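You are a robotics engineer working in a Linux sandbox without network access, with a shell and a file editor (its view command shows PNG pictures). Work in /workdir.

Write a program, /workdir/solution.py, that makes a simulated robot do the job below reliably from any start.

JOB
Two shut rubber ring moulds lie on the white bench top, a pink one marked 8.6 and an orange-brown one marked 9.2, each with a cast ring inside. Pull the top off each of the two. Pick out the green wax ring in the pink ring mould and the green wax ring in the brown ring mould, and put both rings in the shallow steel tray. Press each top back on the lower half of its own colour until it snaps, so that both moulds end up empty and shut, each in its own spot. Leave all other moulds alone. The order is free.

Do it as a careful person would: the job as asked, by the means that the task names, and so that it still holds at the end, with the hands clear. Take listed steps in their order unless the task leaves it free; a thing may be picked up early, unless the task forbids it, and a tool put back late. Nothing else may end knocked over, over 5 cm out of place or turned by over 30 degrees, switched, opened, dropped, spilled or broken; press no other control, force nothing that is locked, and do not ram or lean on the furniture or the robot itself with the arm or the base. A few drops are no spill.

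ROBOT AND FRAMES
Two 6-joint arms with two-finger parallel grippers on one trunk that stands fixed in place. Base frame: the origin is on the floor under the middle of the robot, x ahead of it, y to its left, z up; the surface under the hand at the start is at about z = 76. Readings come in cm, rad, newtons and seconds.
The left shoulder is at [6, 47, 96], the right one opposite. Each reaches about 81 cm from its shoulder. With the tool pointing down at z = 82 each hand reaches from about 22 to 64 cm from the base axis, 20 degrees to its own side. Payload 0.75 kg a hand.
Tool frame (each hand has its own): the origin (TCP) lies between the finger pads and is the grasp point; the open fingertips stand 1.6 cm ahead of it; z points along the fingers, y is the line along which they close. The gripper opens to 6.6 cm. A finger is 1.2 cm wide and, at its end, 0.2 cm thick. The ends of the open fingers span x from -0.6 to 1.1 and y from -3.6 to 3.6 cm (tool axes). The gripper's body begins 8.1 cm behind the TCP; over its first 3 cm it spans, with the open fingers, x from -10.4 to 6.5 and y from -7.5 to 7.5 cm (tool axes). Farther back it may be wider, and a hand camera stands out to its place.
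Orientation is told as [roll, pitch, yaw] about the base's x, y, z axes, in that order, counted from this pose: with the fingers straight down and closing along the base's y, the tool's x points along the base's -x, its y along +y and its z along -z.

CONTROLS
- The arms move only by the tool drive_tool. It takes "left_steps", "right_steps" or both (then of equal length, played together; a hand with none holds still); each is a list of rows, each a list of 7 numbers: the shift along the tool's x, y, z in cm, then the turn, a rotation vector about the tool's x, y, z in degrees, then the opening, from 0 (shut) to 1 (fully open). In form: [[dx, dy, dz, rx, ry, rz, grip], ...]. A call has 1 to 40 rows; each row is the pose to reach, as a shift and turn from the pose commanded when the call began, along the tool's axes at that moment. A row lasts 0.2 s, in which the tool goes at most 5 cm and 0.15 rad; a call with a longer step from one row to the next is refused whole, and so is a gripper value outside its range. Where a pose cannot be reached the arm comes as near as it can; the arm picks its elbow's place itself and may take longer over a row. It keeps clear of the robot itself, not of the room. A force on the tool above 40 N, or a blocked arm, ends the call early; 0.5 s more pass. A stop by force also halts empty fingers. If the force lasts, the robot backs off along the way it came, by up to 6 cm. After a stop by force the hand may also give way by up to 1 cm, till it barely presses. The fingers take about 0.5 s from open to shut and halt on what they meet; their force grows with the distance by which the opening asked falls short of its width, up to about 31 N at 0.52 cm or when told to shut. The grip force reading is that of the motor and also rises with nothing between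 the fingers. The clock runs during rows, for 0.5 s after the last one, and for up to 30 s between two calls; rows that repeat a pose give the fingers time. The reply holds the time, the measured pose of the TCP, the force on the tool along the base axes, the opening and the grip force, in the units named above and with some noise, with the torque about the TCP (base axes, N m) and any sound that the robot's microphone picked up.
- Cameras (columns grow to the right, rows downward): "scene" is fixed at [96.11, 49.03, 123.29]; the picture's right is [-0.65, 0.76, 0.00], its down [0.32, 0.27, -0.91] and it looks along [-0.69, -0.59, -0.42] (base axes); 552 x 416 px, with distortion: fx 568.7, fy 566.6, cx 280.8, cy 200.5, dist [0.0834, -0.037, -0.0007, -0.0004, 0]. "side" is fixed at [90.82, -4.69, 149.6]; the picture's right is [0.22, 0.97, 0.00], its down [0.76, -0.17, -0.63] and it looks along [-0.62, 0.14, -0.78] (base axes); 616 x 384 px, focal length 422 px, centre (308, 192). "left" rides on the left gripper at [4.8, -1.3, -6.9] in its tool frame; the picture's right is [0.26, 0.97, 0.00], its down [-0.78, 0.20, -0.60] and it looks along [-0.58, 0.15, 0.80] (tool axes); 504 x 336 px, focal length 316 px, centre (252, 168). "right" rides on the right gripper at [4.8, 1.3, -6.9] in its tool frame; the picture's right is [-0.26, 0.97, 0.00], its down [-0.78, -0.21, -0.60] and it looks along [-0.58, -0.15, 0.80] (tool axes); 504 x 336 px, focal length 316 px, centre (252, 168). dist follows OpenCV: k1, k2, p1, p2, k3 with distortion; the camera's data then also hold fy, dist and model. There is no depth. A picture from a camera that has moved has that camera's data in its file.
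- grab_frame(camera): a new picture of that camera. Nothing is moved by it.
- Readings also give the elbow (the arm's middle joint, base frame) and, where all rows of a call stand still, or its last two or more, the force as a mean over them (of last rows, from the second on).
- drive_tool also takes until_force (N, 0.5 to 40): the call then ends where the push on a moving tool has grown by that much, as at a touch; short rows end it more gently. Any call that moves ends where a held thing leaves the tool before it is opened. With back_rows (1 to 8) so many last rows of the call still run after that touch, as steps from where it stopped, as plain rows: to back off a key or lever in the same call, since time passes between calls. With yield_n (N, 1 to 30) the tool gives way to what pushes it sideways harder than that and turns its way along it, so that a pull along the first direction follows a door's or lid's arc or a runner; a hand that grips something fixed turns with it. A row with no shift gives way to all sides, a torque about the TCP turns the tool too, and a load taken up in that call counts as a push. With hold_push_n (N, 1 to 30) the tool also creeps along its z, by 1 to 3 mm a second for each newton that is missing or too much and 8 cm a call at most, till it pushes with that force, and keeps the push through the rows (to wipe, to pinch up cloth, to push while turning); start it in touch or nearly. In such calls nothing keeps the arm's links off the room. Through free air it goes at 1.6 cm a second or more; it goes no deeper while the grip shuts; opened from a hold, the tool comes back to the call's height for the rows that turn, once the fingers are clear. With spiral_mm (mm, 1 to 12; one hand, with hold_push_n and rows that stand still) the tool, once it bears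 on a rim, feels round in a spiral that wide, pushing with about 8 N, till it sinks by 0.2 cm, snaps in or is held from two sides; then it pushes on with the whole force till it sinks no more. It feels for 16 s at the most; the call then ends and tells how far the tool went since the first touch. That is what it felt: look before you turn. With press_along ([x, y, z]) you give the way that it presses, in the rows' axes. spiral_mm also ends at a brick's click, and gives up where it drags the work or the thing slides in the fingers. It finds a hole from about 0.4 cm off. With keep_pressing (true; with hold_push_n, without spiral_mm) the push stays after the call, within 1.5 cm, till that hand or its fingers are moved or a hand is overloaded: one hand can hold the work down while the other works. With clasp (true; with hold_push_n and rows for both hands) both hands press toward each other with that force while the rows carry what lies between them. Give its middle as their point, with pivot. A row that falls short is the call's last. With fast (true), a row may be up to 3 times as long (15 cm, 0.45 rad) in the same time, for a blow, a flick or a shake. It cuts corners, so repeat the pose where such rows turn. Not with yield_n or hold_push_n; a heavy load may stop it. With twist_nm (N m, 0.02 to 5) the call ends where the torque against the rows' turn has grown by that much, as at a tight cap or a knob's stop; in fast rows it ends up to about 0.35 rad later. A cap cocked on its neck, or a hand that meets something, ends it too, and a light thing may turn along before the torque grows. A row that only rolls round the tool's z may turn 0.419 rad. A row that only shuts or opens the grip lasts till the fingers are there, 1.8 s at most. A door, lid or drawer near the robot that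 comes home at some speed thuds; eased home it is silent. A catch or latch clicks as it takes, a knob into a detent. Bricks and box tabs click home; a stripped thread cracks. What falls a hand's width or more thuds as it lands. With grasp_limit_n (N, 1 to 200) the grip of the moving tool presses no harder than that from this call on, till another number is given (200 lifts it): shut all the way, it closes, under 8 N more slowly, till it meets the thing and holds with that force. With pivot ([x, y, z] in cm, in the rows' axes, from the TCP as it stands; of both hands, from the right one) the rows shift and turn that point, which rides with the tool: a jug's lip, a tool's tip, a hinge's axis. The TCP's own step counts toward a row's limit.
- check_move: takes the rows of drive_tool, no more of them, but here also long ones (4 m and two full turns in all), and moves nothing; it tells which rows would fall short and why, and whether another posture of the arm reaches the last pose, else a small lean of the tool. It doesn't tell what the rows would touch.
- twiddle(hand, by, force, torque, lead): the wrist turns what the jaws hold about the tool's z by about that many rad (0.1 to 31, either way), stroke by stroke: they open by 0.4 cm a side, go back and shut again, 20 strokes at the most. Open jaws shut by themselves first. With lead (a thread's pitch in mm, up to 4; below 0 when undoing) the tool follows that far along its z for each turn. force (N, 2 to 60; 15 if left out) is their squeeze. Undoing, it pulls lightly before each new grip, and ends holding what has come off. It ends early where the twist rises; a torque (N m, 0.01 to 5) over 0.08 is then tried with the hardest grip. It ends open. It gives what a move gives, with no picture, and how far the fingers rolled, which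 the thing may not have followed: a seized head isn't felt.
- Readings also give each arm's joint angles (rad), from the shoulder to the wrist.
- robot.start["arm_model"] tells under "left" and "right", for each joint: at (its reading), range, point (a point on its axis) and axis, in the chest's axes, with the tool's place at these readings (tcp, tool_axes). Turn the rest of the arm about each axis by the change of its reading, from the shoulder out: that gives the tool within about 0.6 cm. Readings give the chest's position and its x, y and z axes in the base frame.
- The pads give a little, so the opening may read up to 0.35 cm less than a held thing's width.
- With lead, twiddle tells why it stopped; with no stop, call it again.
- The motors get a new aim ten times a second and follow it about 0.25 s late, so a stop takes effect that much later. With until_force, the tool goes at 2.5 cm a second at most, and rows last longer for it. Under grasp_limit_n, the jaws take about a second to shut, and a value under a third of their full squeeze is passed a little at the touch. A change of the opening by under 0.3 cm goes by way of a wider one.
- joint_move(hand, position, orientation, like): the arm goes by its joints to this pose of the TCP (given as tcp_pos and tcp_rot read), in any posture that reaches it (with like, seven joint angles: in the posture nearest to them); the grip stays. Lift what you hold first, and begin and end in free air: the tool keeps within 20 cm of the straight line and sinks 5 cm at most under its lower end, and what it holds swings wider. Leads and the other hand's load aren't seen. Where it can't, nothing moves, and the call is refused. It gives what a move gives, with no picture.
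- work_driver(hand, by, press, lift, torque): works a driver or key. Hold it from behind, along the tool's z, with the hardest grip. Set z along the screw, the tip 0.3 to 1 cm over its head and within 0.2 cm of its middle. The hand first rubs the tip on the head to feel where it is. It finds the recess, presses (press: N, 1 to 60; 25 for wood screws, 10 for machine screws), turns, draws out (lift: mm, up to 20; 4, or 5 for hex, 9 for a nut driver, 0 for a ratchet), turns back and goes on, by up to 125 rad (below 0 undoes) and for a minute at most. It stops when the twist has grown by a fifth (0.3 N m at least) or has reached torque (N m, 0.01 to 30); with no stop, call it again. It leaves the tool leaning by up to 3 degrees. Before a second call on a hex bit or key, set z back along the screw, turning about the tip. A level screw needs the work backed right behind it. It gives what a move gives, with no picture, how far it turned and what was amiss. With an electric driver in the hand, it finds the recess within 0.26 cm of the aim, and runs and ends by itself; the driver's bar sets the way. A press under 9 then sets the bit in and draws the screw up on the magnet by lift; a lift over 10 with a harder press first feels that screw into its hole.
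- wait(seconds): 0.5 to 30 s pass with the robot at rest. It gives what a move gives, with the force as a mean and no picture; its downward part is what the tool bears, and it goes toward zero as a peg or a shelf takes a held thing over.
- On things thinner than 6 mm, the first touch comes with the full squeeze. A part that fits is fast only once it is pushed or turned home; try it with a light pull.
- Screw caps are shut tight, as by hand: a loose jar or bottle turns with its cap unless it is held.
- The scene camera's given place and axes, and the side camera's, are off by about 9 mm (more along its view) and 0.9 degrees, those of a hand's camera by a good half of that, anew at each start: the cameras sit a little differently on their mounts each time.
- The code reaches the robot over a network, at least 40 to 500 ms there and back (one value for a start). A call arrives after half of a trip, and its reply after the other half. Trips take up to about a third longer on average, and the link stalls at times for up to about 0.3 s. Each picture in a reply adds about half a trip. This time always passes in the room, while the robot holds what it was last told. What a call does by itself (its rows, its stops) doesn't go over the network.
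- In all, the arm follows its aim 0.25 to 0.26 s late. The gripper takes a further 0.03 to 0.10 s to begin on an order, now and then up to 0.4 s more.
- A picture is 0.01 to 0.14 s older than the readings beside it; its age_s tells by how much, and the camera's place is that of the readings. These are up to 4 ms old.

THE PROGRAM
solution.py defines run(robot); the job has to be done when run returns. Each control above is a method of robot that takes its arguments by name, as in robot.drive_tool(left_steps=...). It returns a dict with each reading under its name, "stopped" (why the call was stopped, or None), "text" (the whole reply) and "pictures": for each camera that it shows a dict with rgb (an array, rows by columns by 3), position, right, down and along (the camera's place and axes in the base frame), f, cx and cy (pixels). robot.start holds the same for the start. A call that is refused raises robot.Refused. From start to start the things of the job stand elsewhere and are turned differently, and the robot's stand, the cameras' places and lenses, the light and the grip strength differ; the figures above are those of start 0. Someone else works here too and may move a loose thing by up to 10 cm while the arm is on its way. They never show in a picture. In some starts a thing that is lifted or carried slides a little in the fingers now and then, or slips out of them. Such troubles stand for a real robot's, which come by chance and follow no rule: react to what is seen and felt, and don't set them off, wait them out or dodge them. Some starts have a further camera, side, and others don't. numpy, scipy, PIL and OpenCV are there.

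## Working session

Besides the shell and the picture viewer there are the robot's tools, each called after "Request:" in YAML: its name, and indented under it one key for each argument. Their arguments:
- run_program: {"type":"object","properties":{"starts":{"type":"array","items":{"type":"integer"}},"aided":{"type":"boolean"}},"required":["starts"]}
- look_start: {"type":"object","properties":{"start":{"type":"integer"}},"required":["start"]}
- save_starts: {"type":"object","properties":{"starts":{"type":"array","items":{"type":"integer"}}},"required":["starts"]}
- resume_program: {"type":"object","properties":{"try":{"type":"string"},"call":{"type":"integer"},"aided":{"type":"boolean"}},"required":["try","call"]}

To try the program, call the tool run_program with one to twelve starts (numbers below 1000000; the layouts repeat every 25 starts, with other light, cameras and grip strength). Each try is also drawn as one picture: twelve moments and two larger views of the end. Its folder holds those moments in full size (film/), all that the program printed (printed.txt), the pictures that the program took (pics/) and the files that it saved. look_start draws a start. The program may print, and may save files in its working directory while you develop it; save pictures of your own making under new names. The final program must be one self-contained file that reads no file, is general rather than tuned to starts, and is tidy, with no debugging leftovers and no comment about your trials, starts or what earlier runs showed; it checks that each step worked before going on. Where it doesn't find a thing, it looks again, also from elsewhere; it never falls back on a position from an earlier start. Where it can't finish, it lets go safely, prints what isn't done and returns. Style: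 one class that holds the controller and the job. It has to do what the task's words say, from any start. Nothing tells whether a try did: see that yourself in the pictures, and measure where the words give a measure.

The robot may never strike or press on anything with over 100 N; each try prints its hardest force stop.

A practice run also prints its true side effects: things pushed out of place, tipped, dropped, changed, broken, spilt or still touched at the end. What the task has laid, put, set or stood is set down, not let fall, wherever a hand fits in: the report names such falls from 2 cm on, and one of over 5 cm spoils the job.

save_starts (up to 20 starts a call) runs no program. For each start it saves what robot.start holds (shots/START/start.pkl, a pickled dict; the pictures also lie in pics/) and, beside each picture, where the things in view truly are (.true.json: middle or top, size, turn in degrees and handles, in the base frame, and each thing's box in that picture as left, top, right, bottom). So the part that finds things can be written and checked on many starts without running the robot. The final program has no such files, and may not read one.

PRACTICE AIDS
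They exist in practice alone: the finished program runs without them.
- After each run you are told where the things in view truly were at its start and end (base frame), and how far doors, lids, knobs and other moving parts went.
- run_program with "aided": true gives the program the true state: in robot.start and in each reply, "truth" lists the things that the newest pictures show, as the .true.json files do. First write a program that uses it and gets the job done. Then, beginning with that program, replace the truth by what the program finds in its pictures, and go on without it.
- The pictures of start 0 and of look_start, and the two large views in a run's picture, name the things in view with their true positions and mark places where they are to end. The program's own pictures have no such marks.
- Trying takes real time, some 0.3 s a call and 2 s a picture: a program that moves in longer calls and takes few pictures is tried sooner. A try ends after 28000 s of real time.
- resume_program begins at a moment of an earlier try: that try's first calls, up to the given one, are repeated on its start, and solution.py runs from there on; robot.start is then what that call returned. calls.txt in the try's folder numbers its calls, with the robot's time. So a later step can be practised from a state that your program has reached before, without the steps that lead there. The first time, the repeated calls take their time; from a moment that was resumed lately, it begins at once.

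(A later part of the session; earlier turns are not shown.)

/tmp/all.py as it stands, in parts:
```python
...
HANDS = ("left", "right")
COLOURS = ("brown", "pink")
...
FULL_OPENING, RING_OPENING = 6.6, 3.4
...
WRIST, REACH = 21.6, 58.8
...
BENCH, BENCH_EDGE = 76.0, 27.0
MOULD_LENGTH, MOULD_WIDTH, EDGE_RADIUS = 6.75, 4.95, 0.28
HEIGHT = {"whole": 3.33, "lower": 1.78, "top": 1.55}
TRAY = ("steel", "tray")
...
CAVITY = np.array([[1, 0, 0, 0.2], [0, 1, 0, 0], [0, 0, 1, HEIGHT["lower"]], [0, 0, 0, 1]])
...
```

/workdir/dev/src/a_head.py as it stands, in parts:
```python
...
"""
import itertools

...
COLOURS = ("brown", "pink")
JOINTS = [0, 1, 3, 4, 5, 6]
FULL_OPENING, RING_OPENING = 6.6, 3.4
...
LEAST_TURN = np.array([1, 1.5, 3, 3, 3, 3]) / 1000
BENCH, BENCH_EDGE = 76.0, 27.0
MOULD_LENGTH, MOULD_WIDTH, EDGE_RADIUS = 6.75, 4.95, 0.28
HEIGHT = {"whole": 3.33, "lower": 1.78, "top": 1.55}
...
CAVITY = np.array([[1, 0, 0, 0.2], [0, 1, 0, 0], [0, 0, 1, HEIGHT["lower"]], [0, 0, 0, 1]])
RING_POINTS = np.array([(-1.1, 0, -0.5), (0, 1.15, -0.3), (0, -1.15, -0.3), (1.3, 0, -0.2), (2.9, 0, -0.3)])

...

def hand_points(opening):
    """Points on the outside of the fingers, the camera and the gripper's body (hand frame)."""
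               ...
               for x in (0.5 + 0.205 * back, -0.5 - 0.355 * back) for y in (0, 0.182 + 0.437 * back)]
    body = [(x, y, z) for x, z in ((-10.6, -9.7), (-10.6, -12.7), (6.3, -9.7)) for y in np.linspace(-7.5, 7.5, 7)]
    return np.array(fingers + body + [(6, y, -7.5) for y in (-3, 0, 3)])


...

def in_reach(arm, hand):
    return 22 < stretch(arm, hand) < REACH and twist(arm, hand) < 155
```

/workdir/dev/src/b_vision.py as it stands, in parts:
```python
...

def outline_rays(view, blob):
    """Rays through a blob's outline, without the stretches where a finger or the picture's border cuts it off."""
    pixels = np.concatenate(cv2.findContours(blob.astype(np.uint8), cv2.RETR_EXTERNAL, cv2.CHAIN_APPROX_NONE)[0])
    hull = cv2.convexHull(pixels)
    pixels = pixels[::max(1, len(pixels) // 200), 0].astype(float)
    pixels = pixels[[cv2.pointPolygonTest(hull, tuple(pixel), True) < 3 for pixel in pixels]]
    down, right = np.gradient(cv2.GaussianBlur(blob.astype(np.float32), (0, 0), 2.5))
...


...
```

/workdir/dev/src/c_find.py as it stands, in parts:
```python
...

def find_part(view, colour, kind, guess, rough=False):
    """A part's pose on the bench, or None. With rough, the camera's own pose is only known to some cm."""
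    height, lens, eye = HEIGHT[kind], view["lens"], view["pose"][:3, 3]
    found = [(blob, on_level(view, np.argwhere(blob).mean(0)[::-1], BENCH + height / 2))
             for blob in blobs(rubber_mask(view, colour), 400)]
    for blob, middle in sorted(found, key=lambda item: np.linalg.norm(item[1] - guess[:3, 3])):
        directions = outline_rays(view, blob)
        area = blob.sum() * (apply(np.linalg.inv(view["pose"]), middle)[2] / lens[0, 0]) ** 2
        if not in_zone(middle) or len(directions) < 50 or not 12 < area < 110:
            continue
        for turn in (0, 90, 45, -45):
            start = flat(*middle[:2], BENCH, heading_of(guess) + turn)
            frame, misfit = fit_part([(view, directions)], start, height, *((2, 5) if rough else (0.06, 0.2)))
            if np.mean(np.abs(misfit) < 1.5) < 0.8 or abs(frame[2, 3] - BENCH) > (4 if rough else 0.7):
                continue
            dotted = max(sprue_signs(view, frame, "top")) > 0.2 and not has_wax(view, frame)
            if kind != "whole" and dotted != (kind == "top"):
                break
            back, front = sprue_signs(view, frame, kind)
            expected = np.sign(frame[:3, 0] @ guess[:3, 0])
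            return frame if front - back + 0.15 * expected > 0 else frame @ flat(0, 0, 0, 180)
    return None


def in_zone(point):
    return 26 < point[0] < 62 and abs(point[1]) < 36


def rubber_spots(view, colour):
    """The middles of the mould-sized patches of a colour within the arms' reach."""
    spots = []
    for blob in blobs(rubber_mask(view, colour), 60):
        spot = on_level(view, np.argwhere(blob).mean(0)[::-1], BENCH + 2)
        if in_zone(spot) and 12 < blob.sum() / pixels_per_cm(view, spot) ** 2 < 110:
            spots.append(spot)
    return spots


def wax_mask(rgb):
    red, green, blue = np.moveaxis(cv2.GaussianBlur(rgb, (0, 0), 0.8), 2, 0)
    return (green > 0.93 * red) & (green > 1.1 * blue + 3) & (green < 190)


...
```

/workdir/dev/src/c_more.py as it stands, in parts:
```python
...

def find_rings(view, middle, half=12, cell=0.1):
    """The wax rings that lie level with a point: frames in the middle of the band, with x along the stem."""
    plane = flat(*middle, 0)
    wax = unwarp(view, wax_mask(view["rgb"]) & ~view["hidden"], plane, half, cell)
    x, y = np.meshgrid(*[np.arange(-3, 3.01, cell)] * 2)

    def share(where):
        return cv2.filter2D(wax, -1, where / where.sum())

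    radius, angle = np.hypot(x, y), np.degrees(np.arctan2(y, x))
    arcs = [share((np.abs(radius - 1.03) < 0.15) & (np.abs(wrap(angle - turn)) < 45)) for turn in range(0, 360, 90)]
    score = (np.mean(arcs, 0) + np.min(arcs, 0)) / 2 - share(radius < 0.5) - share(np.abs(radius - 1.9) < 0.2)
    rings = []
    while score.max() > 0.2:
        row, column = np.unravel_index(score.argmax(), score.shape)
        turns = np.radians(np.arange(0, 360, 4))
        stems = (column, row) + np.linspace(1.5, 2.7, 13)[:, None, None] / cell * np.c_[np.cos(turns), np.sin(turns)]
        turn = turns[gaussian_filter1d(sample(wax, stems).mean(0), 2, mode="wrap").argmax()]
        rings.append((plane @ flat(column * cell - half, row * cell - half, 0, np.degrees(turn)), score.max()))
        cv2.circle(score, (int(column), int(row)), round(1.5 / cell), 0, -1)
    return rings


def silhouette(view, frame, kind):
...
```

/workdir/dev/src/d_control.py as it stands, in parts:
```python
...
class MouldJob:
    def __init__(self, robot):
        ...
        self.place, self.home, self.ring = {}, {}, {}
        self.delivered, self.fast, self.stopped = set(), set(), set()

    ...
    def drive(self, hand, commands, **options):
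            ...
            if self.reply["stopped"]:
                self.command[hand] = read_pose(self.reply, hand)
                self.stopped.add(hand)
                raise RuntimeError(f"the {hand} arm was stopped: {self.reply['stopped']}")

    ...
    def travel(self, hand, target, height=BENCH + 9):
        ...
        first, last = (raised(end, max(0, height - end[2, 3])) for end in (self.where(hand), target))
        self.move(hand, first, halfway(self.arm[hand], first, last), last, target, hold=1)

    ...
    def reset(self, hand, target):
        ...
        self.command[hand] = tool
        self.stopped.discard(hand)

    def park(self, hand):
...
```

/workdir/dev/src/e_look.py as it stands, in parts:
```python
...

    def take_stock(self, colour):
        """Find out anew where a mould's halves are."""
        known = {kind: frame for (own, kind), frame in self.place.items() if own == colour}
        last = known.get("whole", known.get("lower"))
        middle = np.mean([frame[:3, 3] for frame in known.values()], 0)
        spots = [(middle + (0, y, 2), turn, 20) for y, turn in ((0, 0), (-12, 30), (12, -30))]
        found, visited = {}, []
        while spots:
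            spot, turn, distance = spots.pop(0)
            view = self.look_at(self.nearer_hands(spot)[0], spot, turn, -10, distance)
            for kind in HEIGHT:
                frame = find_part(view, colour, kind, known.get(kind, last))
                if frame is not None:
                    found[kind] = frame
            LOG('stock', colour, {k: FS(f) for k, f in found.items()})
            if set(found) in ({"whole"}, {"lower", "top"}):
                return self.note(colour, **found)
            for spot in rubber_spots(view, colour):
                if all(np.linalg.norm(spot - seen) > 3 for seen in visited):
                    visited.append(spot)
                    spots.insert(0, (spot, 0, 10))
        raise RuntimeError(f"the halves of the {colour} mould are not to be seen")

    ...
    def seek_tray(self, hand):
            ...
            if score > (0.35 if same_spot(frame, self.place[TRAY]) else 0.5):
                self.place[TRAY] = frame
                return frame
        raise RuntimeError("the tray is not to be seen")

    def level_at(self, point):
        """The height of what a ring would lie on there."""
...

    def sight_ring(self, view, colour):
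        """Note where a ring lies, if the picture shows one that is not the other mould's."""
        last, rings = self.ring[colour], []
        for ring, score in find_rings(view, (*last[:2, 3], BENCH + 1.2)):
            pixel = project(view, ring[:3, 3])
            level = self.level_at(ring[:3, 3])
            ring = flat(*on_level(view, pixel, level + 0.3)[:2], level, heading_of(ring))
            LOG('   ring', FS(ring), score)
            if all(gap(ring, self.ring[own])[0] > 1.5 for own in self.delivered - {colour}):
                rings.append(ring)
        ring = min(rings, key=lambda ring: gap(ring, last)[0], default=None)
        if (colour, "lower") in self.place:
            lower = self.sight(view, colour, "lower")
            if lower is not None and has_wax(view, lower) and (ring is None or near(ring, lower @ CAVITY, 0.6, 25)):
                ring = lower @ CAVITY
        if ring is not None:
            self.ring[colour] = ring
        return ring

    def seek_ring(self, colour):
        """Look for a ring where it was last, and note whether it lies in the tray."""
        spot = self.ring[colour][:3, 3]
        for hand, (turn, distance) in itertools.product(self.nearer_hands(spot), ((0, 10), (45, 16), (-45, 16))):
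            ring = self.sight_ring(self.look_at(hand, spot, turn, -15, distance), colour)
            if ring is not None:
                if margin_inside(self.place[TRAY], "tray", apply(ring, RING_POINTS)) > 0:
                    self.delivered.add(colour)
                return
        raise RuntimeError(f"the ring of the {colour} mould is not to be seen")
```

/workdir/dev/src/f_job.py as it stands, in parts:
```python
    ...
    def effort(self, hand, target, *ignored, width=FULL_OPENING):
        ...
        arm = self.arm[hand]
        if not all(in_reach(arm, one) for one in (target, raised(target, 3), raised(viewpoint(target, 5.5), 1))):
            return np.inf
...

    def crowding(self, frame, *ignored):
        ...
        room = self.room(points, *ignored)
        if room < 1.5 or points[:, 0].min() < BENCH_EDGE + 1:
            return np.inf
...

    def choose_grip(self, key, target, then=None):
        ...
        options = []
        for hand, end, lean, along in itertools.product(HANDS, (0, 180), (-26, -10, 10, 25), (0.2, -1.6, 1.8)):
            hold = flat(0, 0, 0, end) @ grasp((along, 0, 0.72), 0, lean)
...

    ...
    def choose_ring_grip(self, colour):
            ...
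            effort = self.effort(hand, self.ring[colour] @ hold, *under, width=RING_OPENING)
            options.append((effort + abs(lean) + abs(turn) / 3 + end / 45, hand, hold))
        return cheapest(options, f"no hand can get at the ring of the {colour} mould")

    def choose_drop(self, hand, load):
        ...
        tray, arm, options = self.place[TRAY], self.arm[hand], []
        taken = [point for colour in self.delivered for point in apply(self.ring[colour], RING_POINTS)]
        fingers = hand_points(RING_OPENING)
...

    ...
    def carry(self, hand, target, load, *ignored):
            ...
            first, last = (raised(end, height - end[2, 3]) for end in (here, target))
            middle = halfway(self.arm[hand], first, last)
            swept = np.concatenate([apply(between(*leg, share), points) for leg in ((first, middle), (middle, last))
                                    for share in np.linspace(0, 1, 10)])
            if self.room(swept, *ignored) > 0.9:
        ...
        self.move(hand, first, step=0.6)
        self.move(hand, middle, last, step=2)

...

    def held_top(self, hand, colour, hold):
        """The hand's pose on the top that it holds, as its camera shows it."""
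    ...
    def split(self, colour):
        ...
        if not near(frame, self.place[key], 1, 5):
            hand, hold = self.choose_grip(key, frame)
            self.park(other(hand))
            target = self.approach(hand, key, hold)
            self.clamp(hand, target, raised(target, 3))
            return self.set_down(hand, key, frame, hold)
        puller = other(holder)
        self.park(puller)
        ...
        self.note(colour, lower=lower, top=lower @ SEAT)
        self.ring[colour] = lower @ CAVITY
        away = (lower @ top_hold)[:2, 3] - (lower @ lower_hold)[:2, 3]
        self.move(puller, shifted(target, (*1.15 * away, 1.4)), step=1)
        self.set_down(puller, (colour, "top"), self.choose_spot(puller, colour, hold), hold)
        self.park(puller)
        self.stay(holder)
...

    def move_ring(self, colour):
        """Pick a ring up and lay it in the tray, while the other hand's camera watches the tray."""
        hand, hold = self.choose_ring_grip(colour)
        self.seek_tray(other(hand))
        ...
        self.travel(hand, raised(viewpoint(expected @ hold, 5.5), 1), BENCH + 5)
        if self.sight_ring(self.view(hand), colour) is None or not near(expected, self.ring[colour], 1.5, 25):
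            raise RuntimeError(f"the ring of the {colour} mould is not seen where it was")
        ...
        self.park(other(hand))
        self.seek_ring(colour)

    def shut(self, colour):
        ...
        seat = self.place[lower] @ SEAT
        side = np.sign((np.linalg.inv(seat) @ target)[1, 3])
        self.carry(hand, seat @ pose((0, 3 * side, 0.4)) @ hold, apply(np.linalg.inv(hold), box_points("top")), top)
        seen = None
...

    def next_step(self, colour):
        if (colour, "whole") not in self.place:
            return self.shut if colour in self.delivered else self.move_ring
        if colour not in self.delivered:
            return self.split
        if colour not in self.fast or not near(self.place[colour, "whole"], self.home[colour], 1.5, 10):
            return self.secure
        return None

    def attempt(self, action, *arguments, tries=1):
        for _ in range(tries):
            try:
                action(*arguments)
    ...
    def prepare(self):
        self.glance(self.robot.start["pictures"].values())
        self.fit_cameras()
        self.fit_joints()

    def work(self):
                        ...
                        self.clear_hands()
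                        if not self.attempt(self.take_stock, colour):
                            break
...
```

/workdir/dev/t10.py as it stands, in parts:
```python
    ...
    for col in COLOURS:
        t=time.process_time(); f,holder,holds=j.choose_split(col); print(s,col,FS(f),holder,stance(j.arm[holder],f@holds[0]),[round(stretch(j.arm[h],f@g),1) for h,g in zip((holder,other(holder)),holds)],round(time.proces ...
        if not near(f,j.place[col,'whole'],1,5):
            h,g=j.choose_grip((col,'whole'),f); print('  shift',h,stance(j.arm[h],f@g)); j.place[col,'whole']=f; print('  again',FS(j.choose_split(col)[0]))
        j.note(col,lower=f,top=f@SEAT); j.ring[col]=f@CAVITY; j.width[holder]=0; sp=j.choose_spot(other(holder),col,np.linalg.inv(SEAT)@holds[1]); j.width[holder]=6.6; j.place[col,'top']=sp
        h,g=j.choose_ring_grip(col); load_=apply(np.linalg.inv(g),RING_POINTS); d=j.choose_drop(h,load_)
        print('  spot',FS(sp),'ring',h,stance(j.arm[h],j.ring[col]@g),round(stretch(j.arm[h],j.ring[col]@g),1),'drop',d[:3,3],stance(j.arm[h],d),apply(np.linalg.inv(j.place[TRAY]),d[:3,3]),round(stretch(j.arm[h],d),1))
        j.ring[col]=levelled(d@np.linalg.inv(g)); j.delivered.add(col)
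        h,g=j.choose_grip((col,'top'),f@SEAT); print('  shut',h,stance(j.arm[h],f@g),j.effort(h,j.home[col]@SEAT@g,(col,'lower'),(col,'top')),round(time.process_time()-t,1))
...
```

View /workdir/view/s.png

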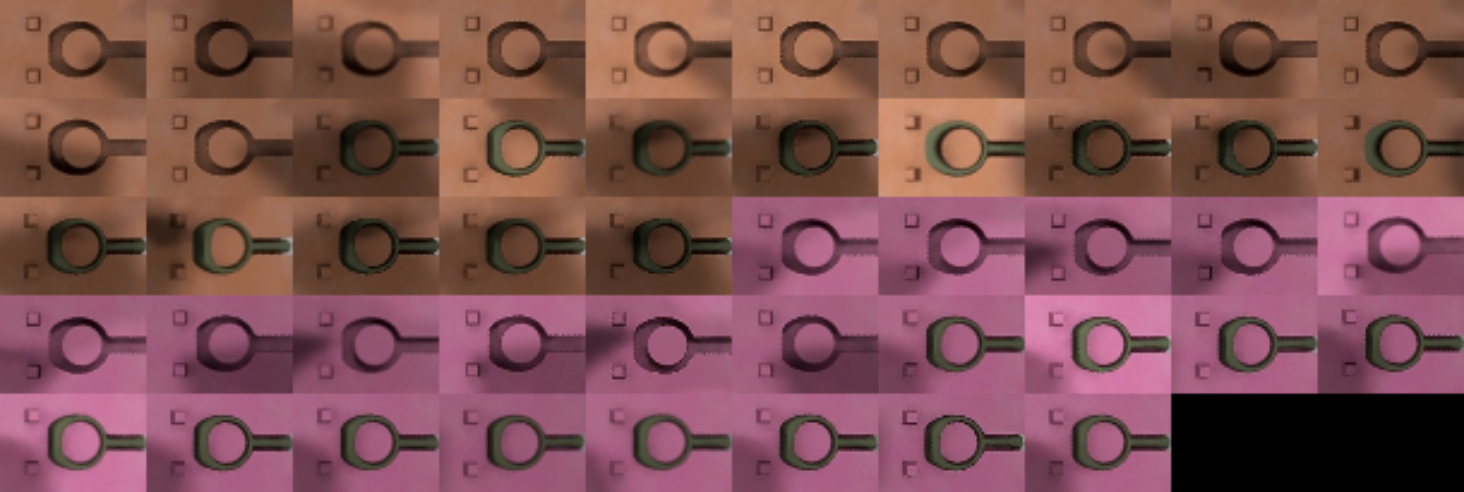

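```bash
cd /workdir/dev; python3 - <<'EOF'
from ed import *
# ---- geometry / control
redef(A,'halfway','''def route(arm, first, last):
    """Hand poses that lead from one to another within the arm's reach and the wrist's range."""
    ends = np.array([np.r_[end[:3, 3], stance(arm, end)] for end in (first, last)])
    count = int(max(gap(first, last)[0] / 6, np.ptp(ends[:, 3]) / 28)) + 1
    poses = []
    for values in np.linspace(*ends, count + 1)[1:-1]:
        hand = grasp(values[:3], *values[3:])
        inward = (arm["points"][1] - apply(hand, (0, 0, -WRIST))) * (1, 1, 0)
        poses.append(shifted(hand, inward * max(0, stretch(arm, hand) + 1.5 - REACH) / np.linalg.norm(inward)))
    return poses + [last]
''')
redef(A,'in_reach','''def in_reach(arm, hand):
    off_platform = np.any(apply(hand, hand_points(FULL_OPENING))[:, ::2] > PLATFORM_CORNER, axis=1).all()
    return off_platform and 22 < stretch(arm, hand) < REACH and twist(arm, hand) < 155
''')
sub(A,'BENCH, BENCH_EDGE = 76.0, 27.0','BENCH, BENCH_EDGE, PLATFORM_CORNER = 76.0, 27.0, (23.0, 87.0)')
sub(A,'def hand_points(','@functools.lru_cache\ndef hand_points(')
sub(A,'import itertools','import functools\nimport itertools')
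sub(D,'self.move(hand, first, halfway(self.arm[hand], first, last), last, target, hold=1)','self.move(hand, first, *route(self.arm[hand], first, last), target, hold=1)')
sub(D,'''                self.command[hand] = read_pose(self.reply, hand)
                self.stopped.add(hand)
''','''                self.command = {each: read_pose(self.reply, each) for each in HANDS}
''')
sub(D,'        self.stopped.discard(hand)\n','')
sub(D,'self.delivered, self.fast, self.stopped = set(), set(), set()','self.ring_state = dict.fromkeys(COLOURS, "inside")\n        self.fast = set()')
# ---- vision
sub(B,'def outline_rays(view, blob):','def outline_rays(view, blob, dent=3):')
sub(B,'''cuts it off."""
    pixels = np.conc''','''cuts it off
    and without dents deeper than so many pixels."""
    pixels = np.conc''')
sub(B,'True) < 3 for pixel','True) < dent for pixel')
sub(C,'(green > 0.93 * red) & (green > 1.1 * blue + 3)','(green > 0.85 * red) & (green > 1.1 * blue + 2)')
redef(C,'find_part','''def find_part(view, colour, kind, guess, rough=False):
    """A part's pose on the bench, or None. With rough, the camera's own pose is only known to some cm."""
    for spot, blob in sorted(rubber_patches(view, colour), key=lambda patch: np.linalg.norm(patch[0] - guess[:3, 3])):
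        directions = outline_rays(view, blob)
        for turn in (0, 90, 45, -45) if len(directions) >= 50 else ():
            start = flat(*spot[:2], BENCH, heading_of(guess) + turn)
            frame, misfit = fit_part([(view, directions)], start, HEIGHT[kind], *((2, 5) if rough else (0.06, 0.2)))
            shown = visible(view, project(view, apply(frame, box_points(kind) + (0, 0, HEIGHT[kind])))).mean()
            if np.mean(np.abs(misfit) < 1.5) < 0.75 or shown < 0.6 or abs(frame[2, 3] - BENCH) > (4 if rough else 0.5):
                continue
            dotted = max(sprue_signs(view, frame, "top")) > 0.2 and not has_wax(view, frame)
            if kind != "whole" and dotted != (kind == "top"):
                break
            back, front = sprue_signs(view, frame, kind)
            expected = np.sign(frame[:3, 0] @ guess[:3, 0])
            return frame if front - back + 0.15 * expected > 0 else frame @ flat(0, 0, 0, 180)
    return None


def find_dot(view, colour):
    """The ray to a top's yellow dot, or None."""
    rubber = sum((blob for _, blob in rubber_patches(view, colour)), np.zeros(view["hidden"].shape, np.float32))
    rubber = cv2.erode(rubber, np.ones((11, 11), np.uint8))
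    red, green, blue = np.moveaxis(cv2.GaussianBlur(view["rgb"], (0, 0), 1), 2, 0)
    light = cv2.blur(red * rubber, (41, 41)) / (cv2.blur(rubber, (41, 41)) + 1e-3) + 1
    yellow = rubber * (green > 0.72 * red) * (green < 0.97 * red) * (green - blue) / light
    return rays(view, np.unravel_index(yellow.argmax(), yellow.shape)[::-1]) if yellow.max() > 0.27 else None


def find_halves(views, colour, guess):
    """The poses of a mould's lower half and top, which may lie on each other, from two views; or None."""
    dots = [find_dot(view, colour) for view in views]
    if any(dot is None for dot in dots):
        return None
    across = [np.eye(3) - np.outer(dot, dot) for dot in dots]
    dot = np.linalg.pinv(sum(across)) @ sum(one @ view["pose"][:3, 3] for one, view in zip(across, views))
    outlines = [(view, np.concatenate([outline_rays(view, blob, np.inf) for _, blob in rubber_patches(view, colour)]))
                for view in views]
    masks = [rubber_mask(view, colour) for view in views]

    def best_fit(starts, kind, lift, tilt):
        fits = []
        for start in starts:
            frame, misfit = fit_part(outlines, start, HEIGHT[kind], lift, tilt, (4.0, 1.0))
            spill = sum((silhouette(view, frame, kind) & ~mask & ~view["hidden"]).sum() for view, mask in zip(views, masks))
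            fits.append((np.sum(np.abs(misfit) < 2) - spill / 20, frame, misfit))
        return max(fits, key=lambda fit: fit[0])[1:]

    top, _ = best_fit([flat(*dot, turn) @ pose(-DOT) for turn in range(0, 360, 30)], "top", 0.2, 6)
    top = top if apply(np.linalg.inv(top), dot)[0] > 0 else top @ flat(0, 0, 0, 180)
    outlines = [(view, directions[miss_distance(view["pose"][:3, 3], directions, top, HEIGHT["top"]) > 0.2])
                for view, directions in outlines]
    rest = [on_level(view, np.argwhere(blob).mean(0)[::-1], BENCH + 1) for view, mask in zip(views, masks)
            for blob in blobs(mask & ~silhouette(view, top, "top"), 300)]
    starts = [flat(*spot[:2], BENCH, heading_of(guess) + turn) for spot in rest if in_zone(spot) for turn in (0, 60, -60)]
    lower, misfit = best_fit([levelled(guess), levelled(top)] + starts, "lower", 0.06, 0.2)
    LOG('heap', FS(lower), FS(top), apply(np.linalg.inv(top), dot), np.sum(np.abs(misfit) < 2.5), len(misfit))
    if np.linalg.norm(apply(top, DOT) - dot) > 0.8 or np.sum(np.abs(misfit) < 2.5) < max(30, 0.6 * len(misfit)):
        return None
    return lower if lower[:3, 0] @ guess[:3, 0] > 0 else lower @ flat(0, 0, 0, 180), top
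''')
sub(A,'RING_POINTS =','DOT = np.array([0.95, 0.25, HEIGHT["top"]])\nRING_POINTS =')
redef(C,'rubber_spots','''def rubber_patches(view, colour):
    """The middles and masks of the mould-sized patches of a colour within the arms' reach."""
    patches = [(on_level(view, np.argwhere(blob).mean(0)[::-1], BENCH + 1.5), blob)
               for blob in blobs(rubber_mask(view, colour), 60)]
    return [(spot, blob) for spot, blob in patches
            if in_zone(spot) and 12 < blob.sum() / pixels_per_cm(view, spot) ** 2 < 140]
''')
redef(M,'find_rings','''def find_rings(view, middle, half=12, cell=0.1):
    """The wax rings that lie level with a point: frames in the middle of the band, with x along the stem."""
    plane = flat(*middle, 0)
    wax = unwarp(view, wax_mask(view["rgb"]) & ~view["hidden"], plane, half, cell)
    grid = np.dstack(np.meshgrid(*[np.arange(-3.5, 3.51, cell)] * 2, 0))
    headings, scores = range(0, 360, 8), []
    for heading in headings:
        x, y, _ = np.moveaxis(apply(flat(0, 0, 0, -heading), grid), 2, 0)
        band = (np.hypot(x - np.clip(x, -0.15, 0.1), y) < 1.17) & (np.hypot(x - 0.1, y) > 0.8)
        shape = (band | (x > 1) & (x < 2.9) & (np.abs(y) < 0.2)).astype(np.float32)
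        around = cv2.filter2D(wax, -1, cv2.dilate(shape, np.ones((11, 11), np.uint8)))
        scores.append(cv2.filter2D(wax, -1, shape) / np.sqrt(shape.sum() * np.maximum(around, 1)))
    score, rings = np.max(scores, 0), []
    while score.max() > RTH:
        row, column = np.unravel_index(score.argmax(), score.shape)
        heading = headings[np.argmax([one[row, column] for one in scores])]
        rings.append((plane @ flat(column * cell - half, row * cell - half, 0, heading), score.max()))
        cv2.circle(score, (int(column), int(row)), round(2 / cell), 0, -1)
    return rings


RTH = 0.35
''')
# ---- looking
redef(E,'glance','''    def glance(self):
        """Note roughly where the tray and the moulds are, from the fixed cameras and then from the hands."""
        views = [make_view(self.picture(camera)) for camera in self.robot.start["pictures"] if camera not in HANDS]
        for hand, y in (("right", -5), ("left", 5), ("right", -20), ("left", 20), (None, 0)):
            spots = {colour: [spot for view in views for spot, _ in rubber_patches(view, colour)] for colour in COLOURS}
            tray, score = max((find_tray(view, ZONE.mean(0)) for view in views), key=lambda fit: fit[1])
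            if all(spots.values()) and score > (0.55 if hand else 0):
                break
            if not hand:
                raise RuntimeError("the two moulds are not to be seen")
            views.append(self.look_at(hand, np.array([ZONE[:, 0].mean(), y, BENCH]), 0, 0, 24))
        self.place[TRAY] = tray
        for colour, own in spots.items():
            spot = min(own, key=lambda one: np.linalg.norm(own - one, axis=1).clip(0, 6).sum())
            self.place[colour, "whole"] = flat(*spot[:2], BENCH, 0)
''')
redef(C,'in_zone','''def in_zone(point):
    return np.all((ZONE[0] < point[:2]) & (point[:2] < ZONE[1]))
''')
sub(A,'MOULD_LENGTH, MOULD_WIDTH, EDGE','ZONE = np.array([(26, -36), (64, 36)])\nMOULD_LENGTH, MOULD_WIDTH, EDGE')
redef(E,'take_stock','''    def take_stock(self, colour):
        """Find out anew where a mould's halves are."""
        last = self.place.get((colour, "whole"), self.place.get((colour, "lower")))
        for sweep, turns in ((0, (-40, 40)), (0, (0, 80)), (-12, (-80, 0)), (12, (-20, 60))):
            middle = last[:3, 3] + (0, sweep, 1.5)
            view = self.look_at(self.nearer_hands(middle)[0], middle, np.mean(turns), -5, 22)
            spots = [spot for spot, _ in rubber_patches(view, colour)]
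            if not spots:
                continue
            middle, distance = np.mean(spots, 0), min(10 + 0.7 * np.ptp(spots, axis=0).max(), 22)
            views = [self.look_at(self.nearer_hands(middle)[0], middle, turn, -5, distance) for turn in turns]
            wholes = [find_part(view, colour, "whole", last) for view in views]
            if all(whole is not None for whole in wholes):
                LOG('stock', colour, "'whole'", FS(wholes[0]))
                return self.note(colour, whole=wholes[0])
            halves = find_halves(views, colour, last)
            if halves:
                self.fast.discard(colour)
                return self.note(colour, lower=halves[0], top=halves[1])
        raise RuntimeError(f"the halves of the {colour} mould are not to be seen")
''')
sub(E,'''                self.place[TRAY] = frame
                return frame
''','''                last = self.place[TRAY]
                self.place[TRAY] = frame if frame[:3, 0] @ last[:3, 0] > 0 else frame @ flat(0, 0, 0, 180)
                for colour in self.delivered() if not same_spot(frame, last) else ():
                    self.ring[colour] = self.place[TRAY] @ np.linalg.inv(last) @ self.ring[colour]
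                return frame
''')
sub(E,'    def level_at(','''    def delivered(self):
        return {colour for colour in COLOURS if self.ring_state[colour] == "in the tray"}

    def level_at(''')
redef(E,'sight_ring','''    def sight_ring(self, view, colour):
        """Note where a ring lies, if the picture shows one that is not the other mould's."""
        last, rings = self.ring[colour], []
        for ring, score in find_rings(view, (*last[:2, 3], BENCH + 1.2)):
            pixel = project(view, ring[:3, 3])
            level = self.level_at(ring[:3, 3])
            ring = flat(*on_level(view, pixel, level + 0.3)[:2], level, heading_of(ring))
            LOG('   ring', FS(ring), score)
            if all(gap(ring, self.ring[own])[0] > 1.5 for own in self.delivered() - {colour}):
                rings.append(ring)
        ring = min(rings, key=lambda one: gap(one, last)[0], default=None)
        lower = self.sight(view, colour, "lower") if (colour, "lower") in self.place else None
        if lower is not None and has_wax(view, lower) and (ring is None or near(ring, lower @ CAVITY, 0.5, 20)):
            self.ring[colour], self.ring_state[colour] = lower @ CAVITY, "inside"
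            return True
        if ring is not None:
            in_tray = margin_inside(self.place[TRAY], "tray", apply(ring, RING_POINTS)) > 0.5
            self.ring[colour], self.ring_state[colour] = ring, "in the tray" if in_tray else "loose"
        return ring is not None
''')
redef(E,'seek_ring','''    def seek_ring(self, colour):
        """Look for a ring where it was last, from more and more sides."""
        spot = self.ring[colour][:3, 3]
        for hand, (turn, distance) in itertools.product(self.nearer_hands(spot), ((0, 10), (45, 16), (-45, 16))):
            if self.sight_ring(self.look_at(hand, spot, turn, -15, distance), colour):
                return
        self.ring_state[colour] = "lost"
        raise RuntimeError(f"the ring of the {colour} mould is not to be seen")
''')
# ---- job
sub(F,'for colour in self.delivered for','for colour in self.delivered() for')
sub(F,'if room < 1.5 or','if room < 2.4 or')
sub(F,'(0.2, -1.6, 1.8)','(0.2, -1.6, 1.6, -2.7, 2.7)')
sub(F,'''            middle = halfway(self.arm[hand], first, last)
            swept = np.concatenate([apply(between(*leg, share), points) for leg in ((first, middle), (middle, last))
                                    for share in np.linspace(0, 1, 10)])''','''            path = route(self.arm[hand], first, last)
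            swept = np.concatenate([apply(between(*leg, share), points) for leg in zip([first] + path, path)
                                    for share in np.linspace(0, 1, 7)])''')
sub(F,'self.move(hand, middle, last, step=2)','self.move(hand, *path, step=2)')
redef(F,'choose_split','''    def nearby(self, key):
        """Poses near a part's own to which it could be moved, each with its cost."""
        now = self.place[key]
        for x, y, turn in itertools.product((0, -3, 3, -6), (0, -3, 3, -7, 7, -12, 12), range(-90, 91, 15)):
            frame = flat(now[0, 3] + x, now[1, 3] + y, BENCH, heading_of(now) + turn)
            cost = 12 + np.hypot(x, y) / 3 + abs(turn) / 30 + self.crowding(frame, key) if x or y or turn else 0
            if cost < np.inf:
                yield cost, frame

    def choose_split(self, colour):
        """Where a mould is best opened, which hand holds it there, and both hands' poses on it."""
        key, options = (colour, "whole"), []
        for (cost, frame), holder, end in itertools.product(self.nearby(key), HANDS, (0, 180)):
            holds = [flat(0, 0, 0, end) @ hold for hold in (grasp((-2, 0, 0.75), 0, 42), grasp((0.2, 0, 2.5), 0, -26))]
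            effort = sum(self.effort(hand, frame @ hold, key) for hand, hold in zip((holder, other(holder)), holds))
            options.append((cost + effort, frame, holder, holds))
        return cheapest(options, f"there is no room to open the {colour} mould")

    def choose_emptying(self, colour):
        """Where a lower half should lie for upright fingers to get at its ring."""
        key = colour, "lower"
        options = [(cost + self.effort(hand, frame @ CAVITY @ grasp((0, 0, 0), end, 0), key), frame)
                   for (cost, frame), hand, end in itertools.product(self.nearby(key), HANDS, (0, 180))]
        return cheapest(options, f"there is no room to empty the {colour} mould")[0]
''')
redef(F,'choose_spot','''    def free_spots(self, colour):
        """Spots for a top round its lower half, each with its cost."""
        key = colour, "top"
        now, lower = levelled(self.place[key]), levelled(self.place[colour, "lower"])
        for direction, distance in itertools.product(range(0, 360, 15), (8.5, 10, 12)):
            frame = flat(*apply(lower @ flat(0, 0, 0, direction), (distance, 0, 0)), heading_of(now))
            yield self.crowding(frame, key) + gap(frame, now)[0] / 2, frame

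    def choose_spot(self, hand, colour, hold, away=None):
        """A free spot for a top in the hand; if a direction is given, on that side of its lower half."""
        lower = self.place[colour, "lower"]
        options = [(cost + self.effort(hand, frame @ hold, (colour, "top")), frame) for cost, frame in self.free_spots(colour)
                   if away is None or (frame - lower)[:3, 3] @ away > 2]
        return cheapest(options, f"there is no free spot for the {colour} top")[0]
''')
sub(F,'abs(lean) + abs(turn) / 3','2 * abs(lean) + abs(turn) / 2')
sub(F,'''    def held_top(''','''    def relocate(self, key, frame, look=True):
        hand, hold = self.choose_grip(key, frame)
        self.park(other(hand))
        target = self.approach(hand, key, hold) if look else self.place[key] @ hold
        if not look:
            self.travel(hand, raised(target, 5))
        self.clamp(hand, target, shifted(target, HEIGHT[key[1]] * self.place[key][:3, 2]))
        self.set_down(hand, key, frame, hold)

    def held_top(''')
redef(F,'let_go','''    def holding(self, hand):
        return self.width[hand] == 0 and self.opening(hand) > 1

    def let_go(self, hand):
        """Set down what a hand holds, open it and draw it back."""
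        target = self.where(hand)
        while self.holding(hand) and BENCH + 0.7 < target[2, 3] > self.where(hand)[2, 3] - 0.35:
            target = raised(target, -0.4)
            self.move(hand, target)
        if self.holding(hand):
            self.grip(hand, min(self.opening(hand) + 1.7, FULL_OPENING))
        if target[2, 3] < BENCH + 5:
            self.move(hand, self.where(hand) @ pose((0, 0, -4)), step=1.5)
        if self.width[hand] < FULL_OPENING:
            self.grip(hand, FULL_OPENING)
        self.park(hand)
        self.reset(hand, raised(self.where(hand), 0.3))
''')
sub(F,'''            hand, hold = self.choose_grip(key, frame)
            self.park(other(hand))
            target = self.approach(hand, key, hold)
            self.clamp(hand, target, raised(target, 3))
            return self.set_down(hand, key, frame, hold)
''','''            return self.relocate(key, frame)
''')
sub(F,'''        self.ring[colour] = lower @ CAVITY
        away = (lower @ top_hold)[:2, 3] - (lower @ lower_hold)[:2, 3]
        self.move(puller, shifted(target, (*1.15 * away, 1.4)), step=1)
        self.set_down(puller, (colour, "top"), self.choose_spot(puller, colour, hold), hold)
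''','''        away = -np.sign(lower_hold[0, 3]) * lower[:3, 0]
        self.move(puller, raised(shifted(target, 2.5 * away), 1.4), step=1)
        self.set_down(puller, (colour, "top"), self.choose_spot(puller, colour, hold, away), hold)
''')
sub(F,'''    def move_ring(self, colour):
        """Pick a ring up and lay it in the tray, while the other hand's camera watches the tray."""
''','''    def piled(self, colour):
        top = self.place[colour, "top"]
        return top[2, 3] > BENCH + 0.6 or self.room(apply(top, box_points("top")), (colour, "top")) < 1.8

    def unpile(self, colour):
        """Lay a top aside that has come to lie on or against something."""
        spot = cheapest(self.free_spots(colour), f"there is no free spot for the {colour} top")[0]
        self.relocate((colour, "top"), spot, look=False)

    def move_ring(self, colour):
        """Pick a ring up and lay it in the tray, while the other hand's camera watches the tray."""
        if self.ring_state[colour] == "inside":
            self.ring[colour] = self.place[colour, "lower"] @ CAVITY
            frame = self.choose_emptying(colour)
            if not near(frame, self.place[colour, "lower"], 1, 5):
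                return self.relocate((colour, "lower"), frame)
            self.ring[colour] = frame @ CAVITY
''')
sub(F,'if self.sight_ring(self.view(hand), colour) is None or','if not self.sight_ring(self.view(hand), colour) or')
sub(F,'''        side = np.sign((np.linalg.inv(seat) @ target)[1, 3])
        self.carry(hand, seat @ pose((0, 3 * side, 0.4)) @ hold,''','''        end, side = np.sign((np.linalg.inv(seat) @ target)[:2, 3])
        self.carry(hand, seat @ pose((end, 3 * side, 0.4)) @ hold,''')
redef(F,'next_step','''    def next_step(self, colour):
        whole, ring = self.place.get((colour, "whole")), self.ring_state[colour]
        if whole is None and self.piled(colour):
            return self.unpile
        if ring == "inside" and whole is not None:
            return self.split
        if ring in ("inside", "loose"):
            return self.move_ring
        if whole is None:
            return self.shut
        return None if colour in self.fast and near(whole, self.home[colour], 1.5, 10) else self.secure
''')
sub(F,'''        self.glance(self.robot.start["pictures"].values())
        self.fit_cameras()
''','''        self.fit_cameras()
        self.glance()
''')
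redef(F,'work','''    def finish(self, colour):
        """Take a mould through its remaining steps; after a mishap, look anew and go on from what is seen."""
        for _ in range(MOST_STEPS):
            step = self.next_step(colour)
            if step is None:
                return
            LOG('STEP', colour, step.__name__); self.checkpoint(f"c{self.robot.n}")
            if not self.attempt(step, colour):
                self.clear_hands()
                if not self.attempt(self.take_stock, colour):
                    return
                if step == self.move_ring:
                    self.attempt(self.seek_ring, colour)

    def inspect(self, colour):
        self.take_stock(colour)
        if self.ring_state[colour] != "inside":
            self.seek_ring(colour)

    def work(self):
        if self.attempt(self.prepare, tries=3):
            for colour in COLOURS:
                self.finish(colour)
            self.attempt(self.seek_tray, "right")
            for colour in COLOURS:
                self.attempt(self.inspect, colour)
                self.finish(colour)
        self.clear_hands()
        for colour in COLOURS:
            if colour not in self.delivered():
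                print(f"Not done: the ring of the {colour} mould is not in the tray.")
            if colour not in self.fast or self.next_step(colour) == self.secure:
                print(f"Not done: the {colour} mould is not empty, shut and in its spot.")
''')
sub(A,'JOINTS =','MOST_STEPS = 10\nJOINTS =')
EOF
sed -i 's/j.delivered.add(col)/j.ring_state[col]="in the tray"/; s/@holds\[1\]); j.width/@holds[1],f[:3,0]); j.width/' t10.py; python3 t10.py | cut -c1-150 | head -24
cat > t13.py <<'EOF'
from lib import *
pos=[];neg=[]
for d in sorted(glob.glob('/workdir/runs/01[67]_*')):
    r=d.split('/')[-1]; S=shots(r)
    for n,s in enumerate(S[:40]):
        if s['tag'].endswith('seek_ring/look_at') or s['tag'].endswith('move_ring'):
            v=sview(s); m=apply(s['hand'],(-4,0,7)); 
            for f,sc in find_rings(v,(m[0],m[1],77.2),16):
                T=[t for t in s['truth'] if t['name']=='wax ring' and 'centre' in t]
                e=min([np.linalg.norm(apply(f,(.9,0,0))[:2]-t['centre'][:2]) for t in T],default=9)
                (pos if e<2.2 else neg).append((round(float(sc),2),r[9:],n,f[:2,3].round().tolist()))
print(len(pos),sorted(pos)[:12]); print(len(neg),sorted(neg)[::-1][:25])
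EOF
python3 t13.py
```

```text
0 brown [40.  0. 76.] h90.0 t0.0 right [90. 42.] [np.float64(45.8), np.float64(50.5)] 0.2
  spot [31.79  2.2  76.  ] h90.0 t0.0 ring right [90.  0.] 58.3 drop [54.71  0.01 77.28] [43.98 30.  ] [2.   0.   1.28] 56.9
  shut left [ 90. -26.] 2.5110263895679963 0.3
0 pink [40. 14. 76.] h60.0 t0.0 right [60. 42.] [np.float64(53.5), np.float64(46.0)] 0.2
  shift left [ 60. -26.]
  again [40. 14. 76.] h60.0 t0.0
  spot [33.99 20.01 76.  ] h60.0 t0.0 ring left [60.  0.] 47.5 drop [59.68 -0.51 77.39] [-41.51  40.  ] [-3.    0.    1.39] 57.8
  shut left [ 60. -26.] 1.0528022883079602 0.6
3 brown [40.  0. 76.] h90.0 t0.0 right [90. 42.] [np.float64(45.8), np.float64(50.5)] 0.2
  spot [31.79  2.2  76.  ] h90.0 t0.0 ring right [90.  0.] 58.3 drop [54.48 -1.27 77.39] [73.33 40.  ] [3.   0.   1.39] 55.1
  shut left [ 90. -26.] 2.5115855935142006 0.3
3 pink [40. 14. 76.] h60.0 t0.0 right [60. 42.] [np.float64(53.5), np.float64(46.0)] 0.3
  shift left [ 60. -26.]
  again [40. 14. 76.] h60.0 t0.0
  spot [33.99 20.01 76.  ] h60.0 t0.0 ring left [60.  0.] 47.5 drop [53.34  4.95 77.15] [-11.62  20.  ] [-3.   -2.    1.15] 57.1
  shut left [ 60. -26.] 1.0429632257118735 0.7
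6 brown [40. -5. 76.] h90.0 t0.0 right [90. 42.] [np.float64(42.6), np.float64(54.3)] 0.2
  spot [31.79 -2.8  76.  ] h90.0 t0.0 ring right [90.  0.] 54.3 drop [52.34 -5.19 77.15] [72.07 20.  ] [-3.   -0.    1.15] 56.2
  shut right [-90. -26.] 2.238404837224664 0.4
6 pink [40. 16. 76.] h60.0 t0.0 right [60. 42.] [np.float64(55.2), np.float64(45.0)] 0.2
  shift left [-120.  -26.]
  again [40. 16. 76.] h60.0 t0.0
  spot [33.99 22.01 76.  ] h60.0 t0.0 ring left [60.  0.] 46.1 drop [52.86  0.79 77.28] [-44.6  30. ] [3.   0.   1.28] 55.0
  shut left [ 60. -26.] 8.022033557762715 0.6
301 [(0.35, '105', 30, [42.0, 15.0]), (0.35, '111', 25, [34.0, 12.0]), (0.35, '115', 17, [55.0, -2.0]), (0.35, '6', 15, [39.0, -2.0]), (0.35, '6', 17, [51.0, -3.0]), (0.36, '104', 15, [42.0, 0.0]), (0.36, '104', 17, [54.0, 5.0]), (0.36, '108', 28, [39.0, 13.0]), (0.36, '111', 30, [34.0, 12.0]), (0.36, '112', 17, [50.0, 2.0]), (0.36, '112', 17, [52.0, 3.0]), (0.36, '116', 15, [41.0, -1.0])]
166 [(0.55, '14', 18, [71.0, 3.0]), (0.54, '110', 17, [65.0, 4.0]), (0.53, '14', 33, [70.0, 4.0]), (0.53, '112', 34, [65.0, 9.0]), (0.53, '105', 32, [65.0, 10.0]), (0.52, '102', 31, [64.0, 9.0]), (0.51, '116', 17, [65.0, 9.0]), (0.51, '112', 17, [65.0, 8.0]), (0.5, '115', 17, [65.0, 4.0]), (0.5, '103', 30, [65.0, 9.0]), (0.49, '6', 17, [65.0, 4.0]), (0.49, '110', 30, [65.0, 4.0]), (0.48, '6', 30, [65.0, 5.0]), (0.48, '116', 35, [66.0, 8.0]), (0.48, '115', 33, [65.0, 5.0]), (0.46, '116', 35, [64.0, 9.0]), (0.46, '103', 17, [65.0, 10.0]), (0.46, '1', 30, [65.0, 10.0]), (0.45, '112', 32, [57.0, 20.0]), (0.45, '111', 15, [42.0, 3.0]), (0.44, '6', 17, [63.0, 4.0]), (0.44, '115', 17, [63.0, 4.0]), (0.44, '111', 33, [43.0, -2.0]), (0.43, '6', 17, [65.0, 2.0]), (0.43, '14', 18, [68.0, 4.0])]
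```

```bash
cd /workdir/dev; python3 - <<'EOF'
from ed import *
sub(A,'''    body = [(x, y, z) for x, z in ((-10.6, -9.7), (-10.6, -12.7), (6.3, -9.7)) for y in np.linspace(-7.5, 7.5, 7)]
    return np.array(fingers + body + [(6, y, -7.5) for y in (-3, 0, 3)])''','''    sections = (-10.6, -9.7, 3), (-10.6, -12.7, 3), (-3, -9.7, 7.5), (3, -9.7, 7.5), (6.3, -9.7, 4), (6, -7.5, 3)
    return np.array(fingers + [(x, y, z) for x, z, half in sections for y in np.linspace(-half, half, 5)])''')
sub(A,'(23.0, 87.0)','(22.0, 87.0)')
sub(M,'round(2 / cell)','round(3 / cell)')
EOF
python3 t10.py | cut -c1-150 | grep -A4 -E "pink|14 brown" | grep -v again; python3 t13.py | head -1
cat > t14.py <<'EOF'
from lib import *
import time
b=shots('017_start104')
for i,j in ((28,29),(29,30),(28,30)):
    t=time.process_time(); find_halves([sview(b[i]),sview(b[j])],'pink',flat(40,14,76,45)); print(time.process_time()-t)
print([(t['name'],t['centre'],t['yaw'],t['tilt']) for t in b[28]['truth'] if 'mould' in t['name']])
b=shots('017_start111')
for i,j in ((16,19),(19,20),(17,20)):
    find_halves([sview(b[i]),sview(b[j])],'brown',flat(36,-7,76,45))
EOF
python3 t14.py
```

```text
0 pink [40. 14. 76.] h45.0 t0.0 right [45. 42.] [np.float64(54.3), np.float64(48.5)] 0.3
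  shift left [ 45. -26.]
  spot [35.75 21.36 76.  ] h45.0 t0.0 ring left [45.  0.] 47.5 drop [59.68 -0.51 77.39] [-41.51  40.  ] [-3.    0.    1.39] 57.8
  shut left [-135.  -26.] 1.760861093888161 0.6
--
3 pink [40. 14. 76.] h45.0 t0.0 right [45. 42.] [np.float64(54.3), np.float64(48.5)] 0.3
  shift left [ 45. -26.]
  spot [35.75 21.36 76.  ] h45.0 t0.0 ring left [45.  0.] 47.5 drop [53.34  4.95 77.15] [-11.62  20.  ] [-3.   -2.    1.15] 57.1
  shut left [-135.  -26.] 1.7601113497744563 0.7
--
6 pink [40.  9. 76.] h30.0 t0.0 right [30. 42.] [np.float64(51.8), np.float64(53.8)] 0.2
  shift left [-150.  -26.]
  spot [37.8  17.21 76.  ] h30.0 t0.0 ring left [30.  0.] 51.1 drop [52.86  0.79 77.28] [-44.6  30. ] [3.   0.   1.28] 55.0
  shut left [-150.  -26.] 1.5084903932916225 0.6
14 brown [45. -5. 76.] h90.0 t0.0 right [90. 42.] [np.float64(46.7), np.float64(57.6)] 0.2
  spot [36.79 -2.8  76.  ] h90.0 t0.0 ring right [90.  0.] 57.6 drop [55.8  -3.8  77.28] [70.94 30.  ] [-3.    0.    1.28] 56.8
  shut right [-90. -26.] 1.9768767774218077 0.3
14 pink [42.  9. 76.] h45.0 t0.0 right [45. 42.] [np.float64(50.7), np.float64(53.0)] 0.2
  shift left [-135.  -26.]
  spot [37.75 16.36 76.  ] h45.0 t0.0 ring left [45.  0.] 52.4 drop [54.8   2.2  77.28] [-12.56  30.  ] [3.   1.   1.28] 57.1
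  shut left [ 45. -26.] inf 0.6
--
21 pink [40.  9. 76.] h45.0 t0.0 right [45. 42.] [np.float64(49.8), np.float64(51.4)] 0.2
  shift left [-135.  -26.]
  spot [35.75 16.36 76.  ] h45.0 t0.0 ring left [45.  0.] 51.1 drop [49.85  1.78 77.15] [-15.88  20.  ] [3.   1.   1.15] 56.7
  shut left [-135.  -26.] 1.508844463269504 0.6
88 [(0.35, '103', 30, [52.0, 5.0]), (0.36, '115', 17, [54.0, -2.0]), (0.36, '115', 33, [54.0, -2.0]), (0.36, '14', 18, [59.0, -0.0]), (0.37, '1', 17, [54.0, 5.0]), (0.37, '110', 30, [57.0, -10.0]), (0.38, '103', 30, [58.0, -5.0]), (0.38, '112', 17, [52.0, 3.0]), (0.38, '112', 30, [43.0, 16.0]), (0.38, '14', 16, [39.0, -5.0]), (0.38, '14', 33, [59.0, -0.0]), (0.38, '6', 17, [53.0, -1.0])]
heap [39.82 14.09 76.01] h44.6 t0.0 [39.78 14.46 78.15] h45.8 t3.5 [ 2.08 -0.24  1.3 ] 56 141
1.4713434159999998
0.01984632700000022
0.01925556900000025
[('ring mould', [39.7, 13.9, 77.0], -45.0, 0), ('ring mould', [39.9, 0.0, 77.0], 1.0, 0), ('mould top', [40.5, 14.9, 78.8], -45.0, 6), ('mould top', [39.9, 0.0, 78.5], 1.0, 0)]
heap [41.36 -0.15 76.08] h90.6 t0.0 [33.3   2.13 76.25] h90.7 t2.2 [1.03 0.52 1.39] 319 418
heap [41.37 -0.01 76.04] h90.4 t0.0 [33.3   2.24 76.09] h90.8 t0.7 [0.87 0.49 1.58] 323 362
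heap [41.26 -0.12 75.93] h90.3 t0.0 [33.38  2.03 75.87] h91.2 t2.9 [0.98 0.53 1.68] 379 392
```

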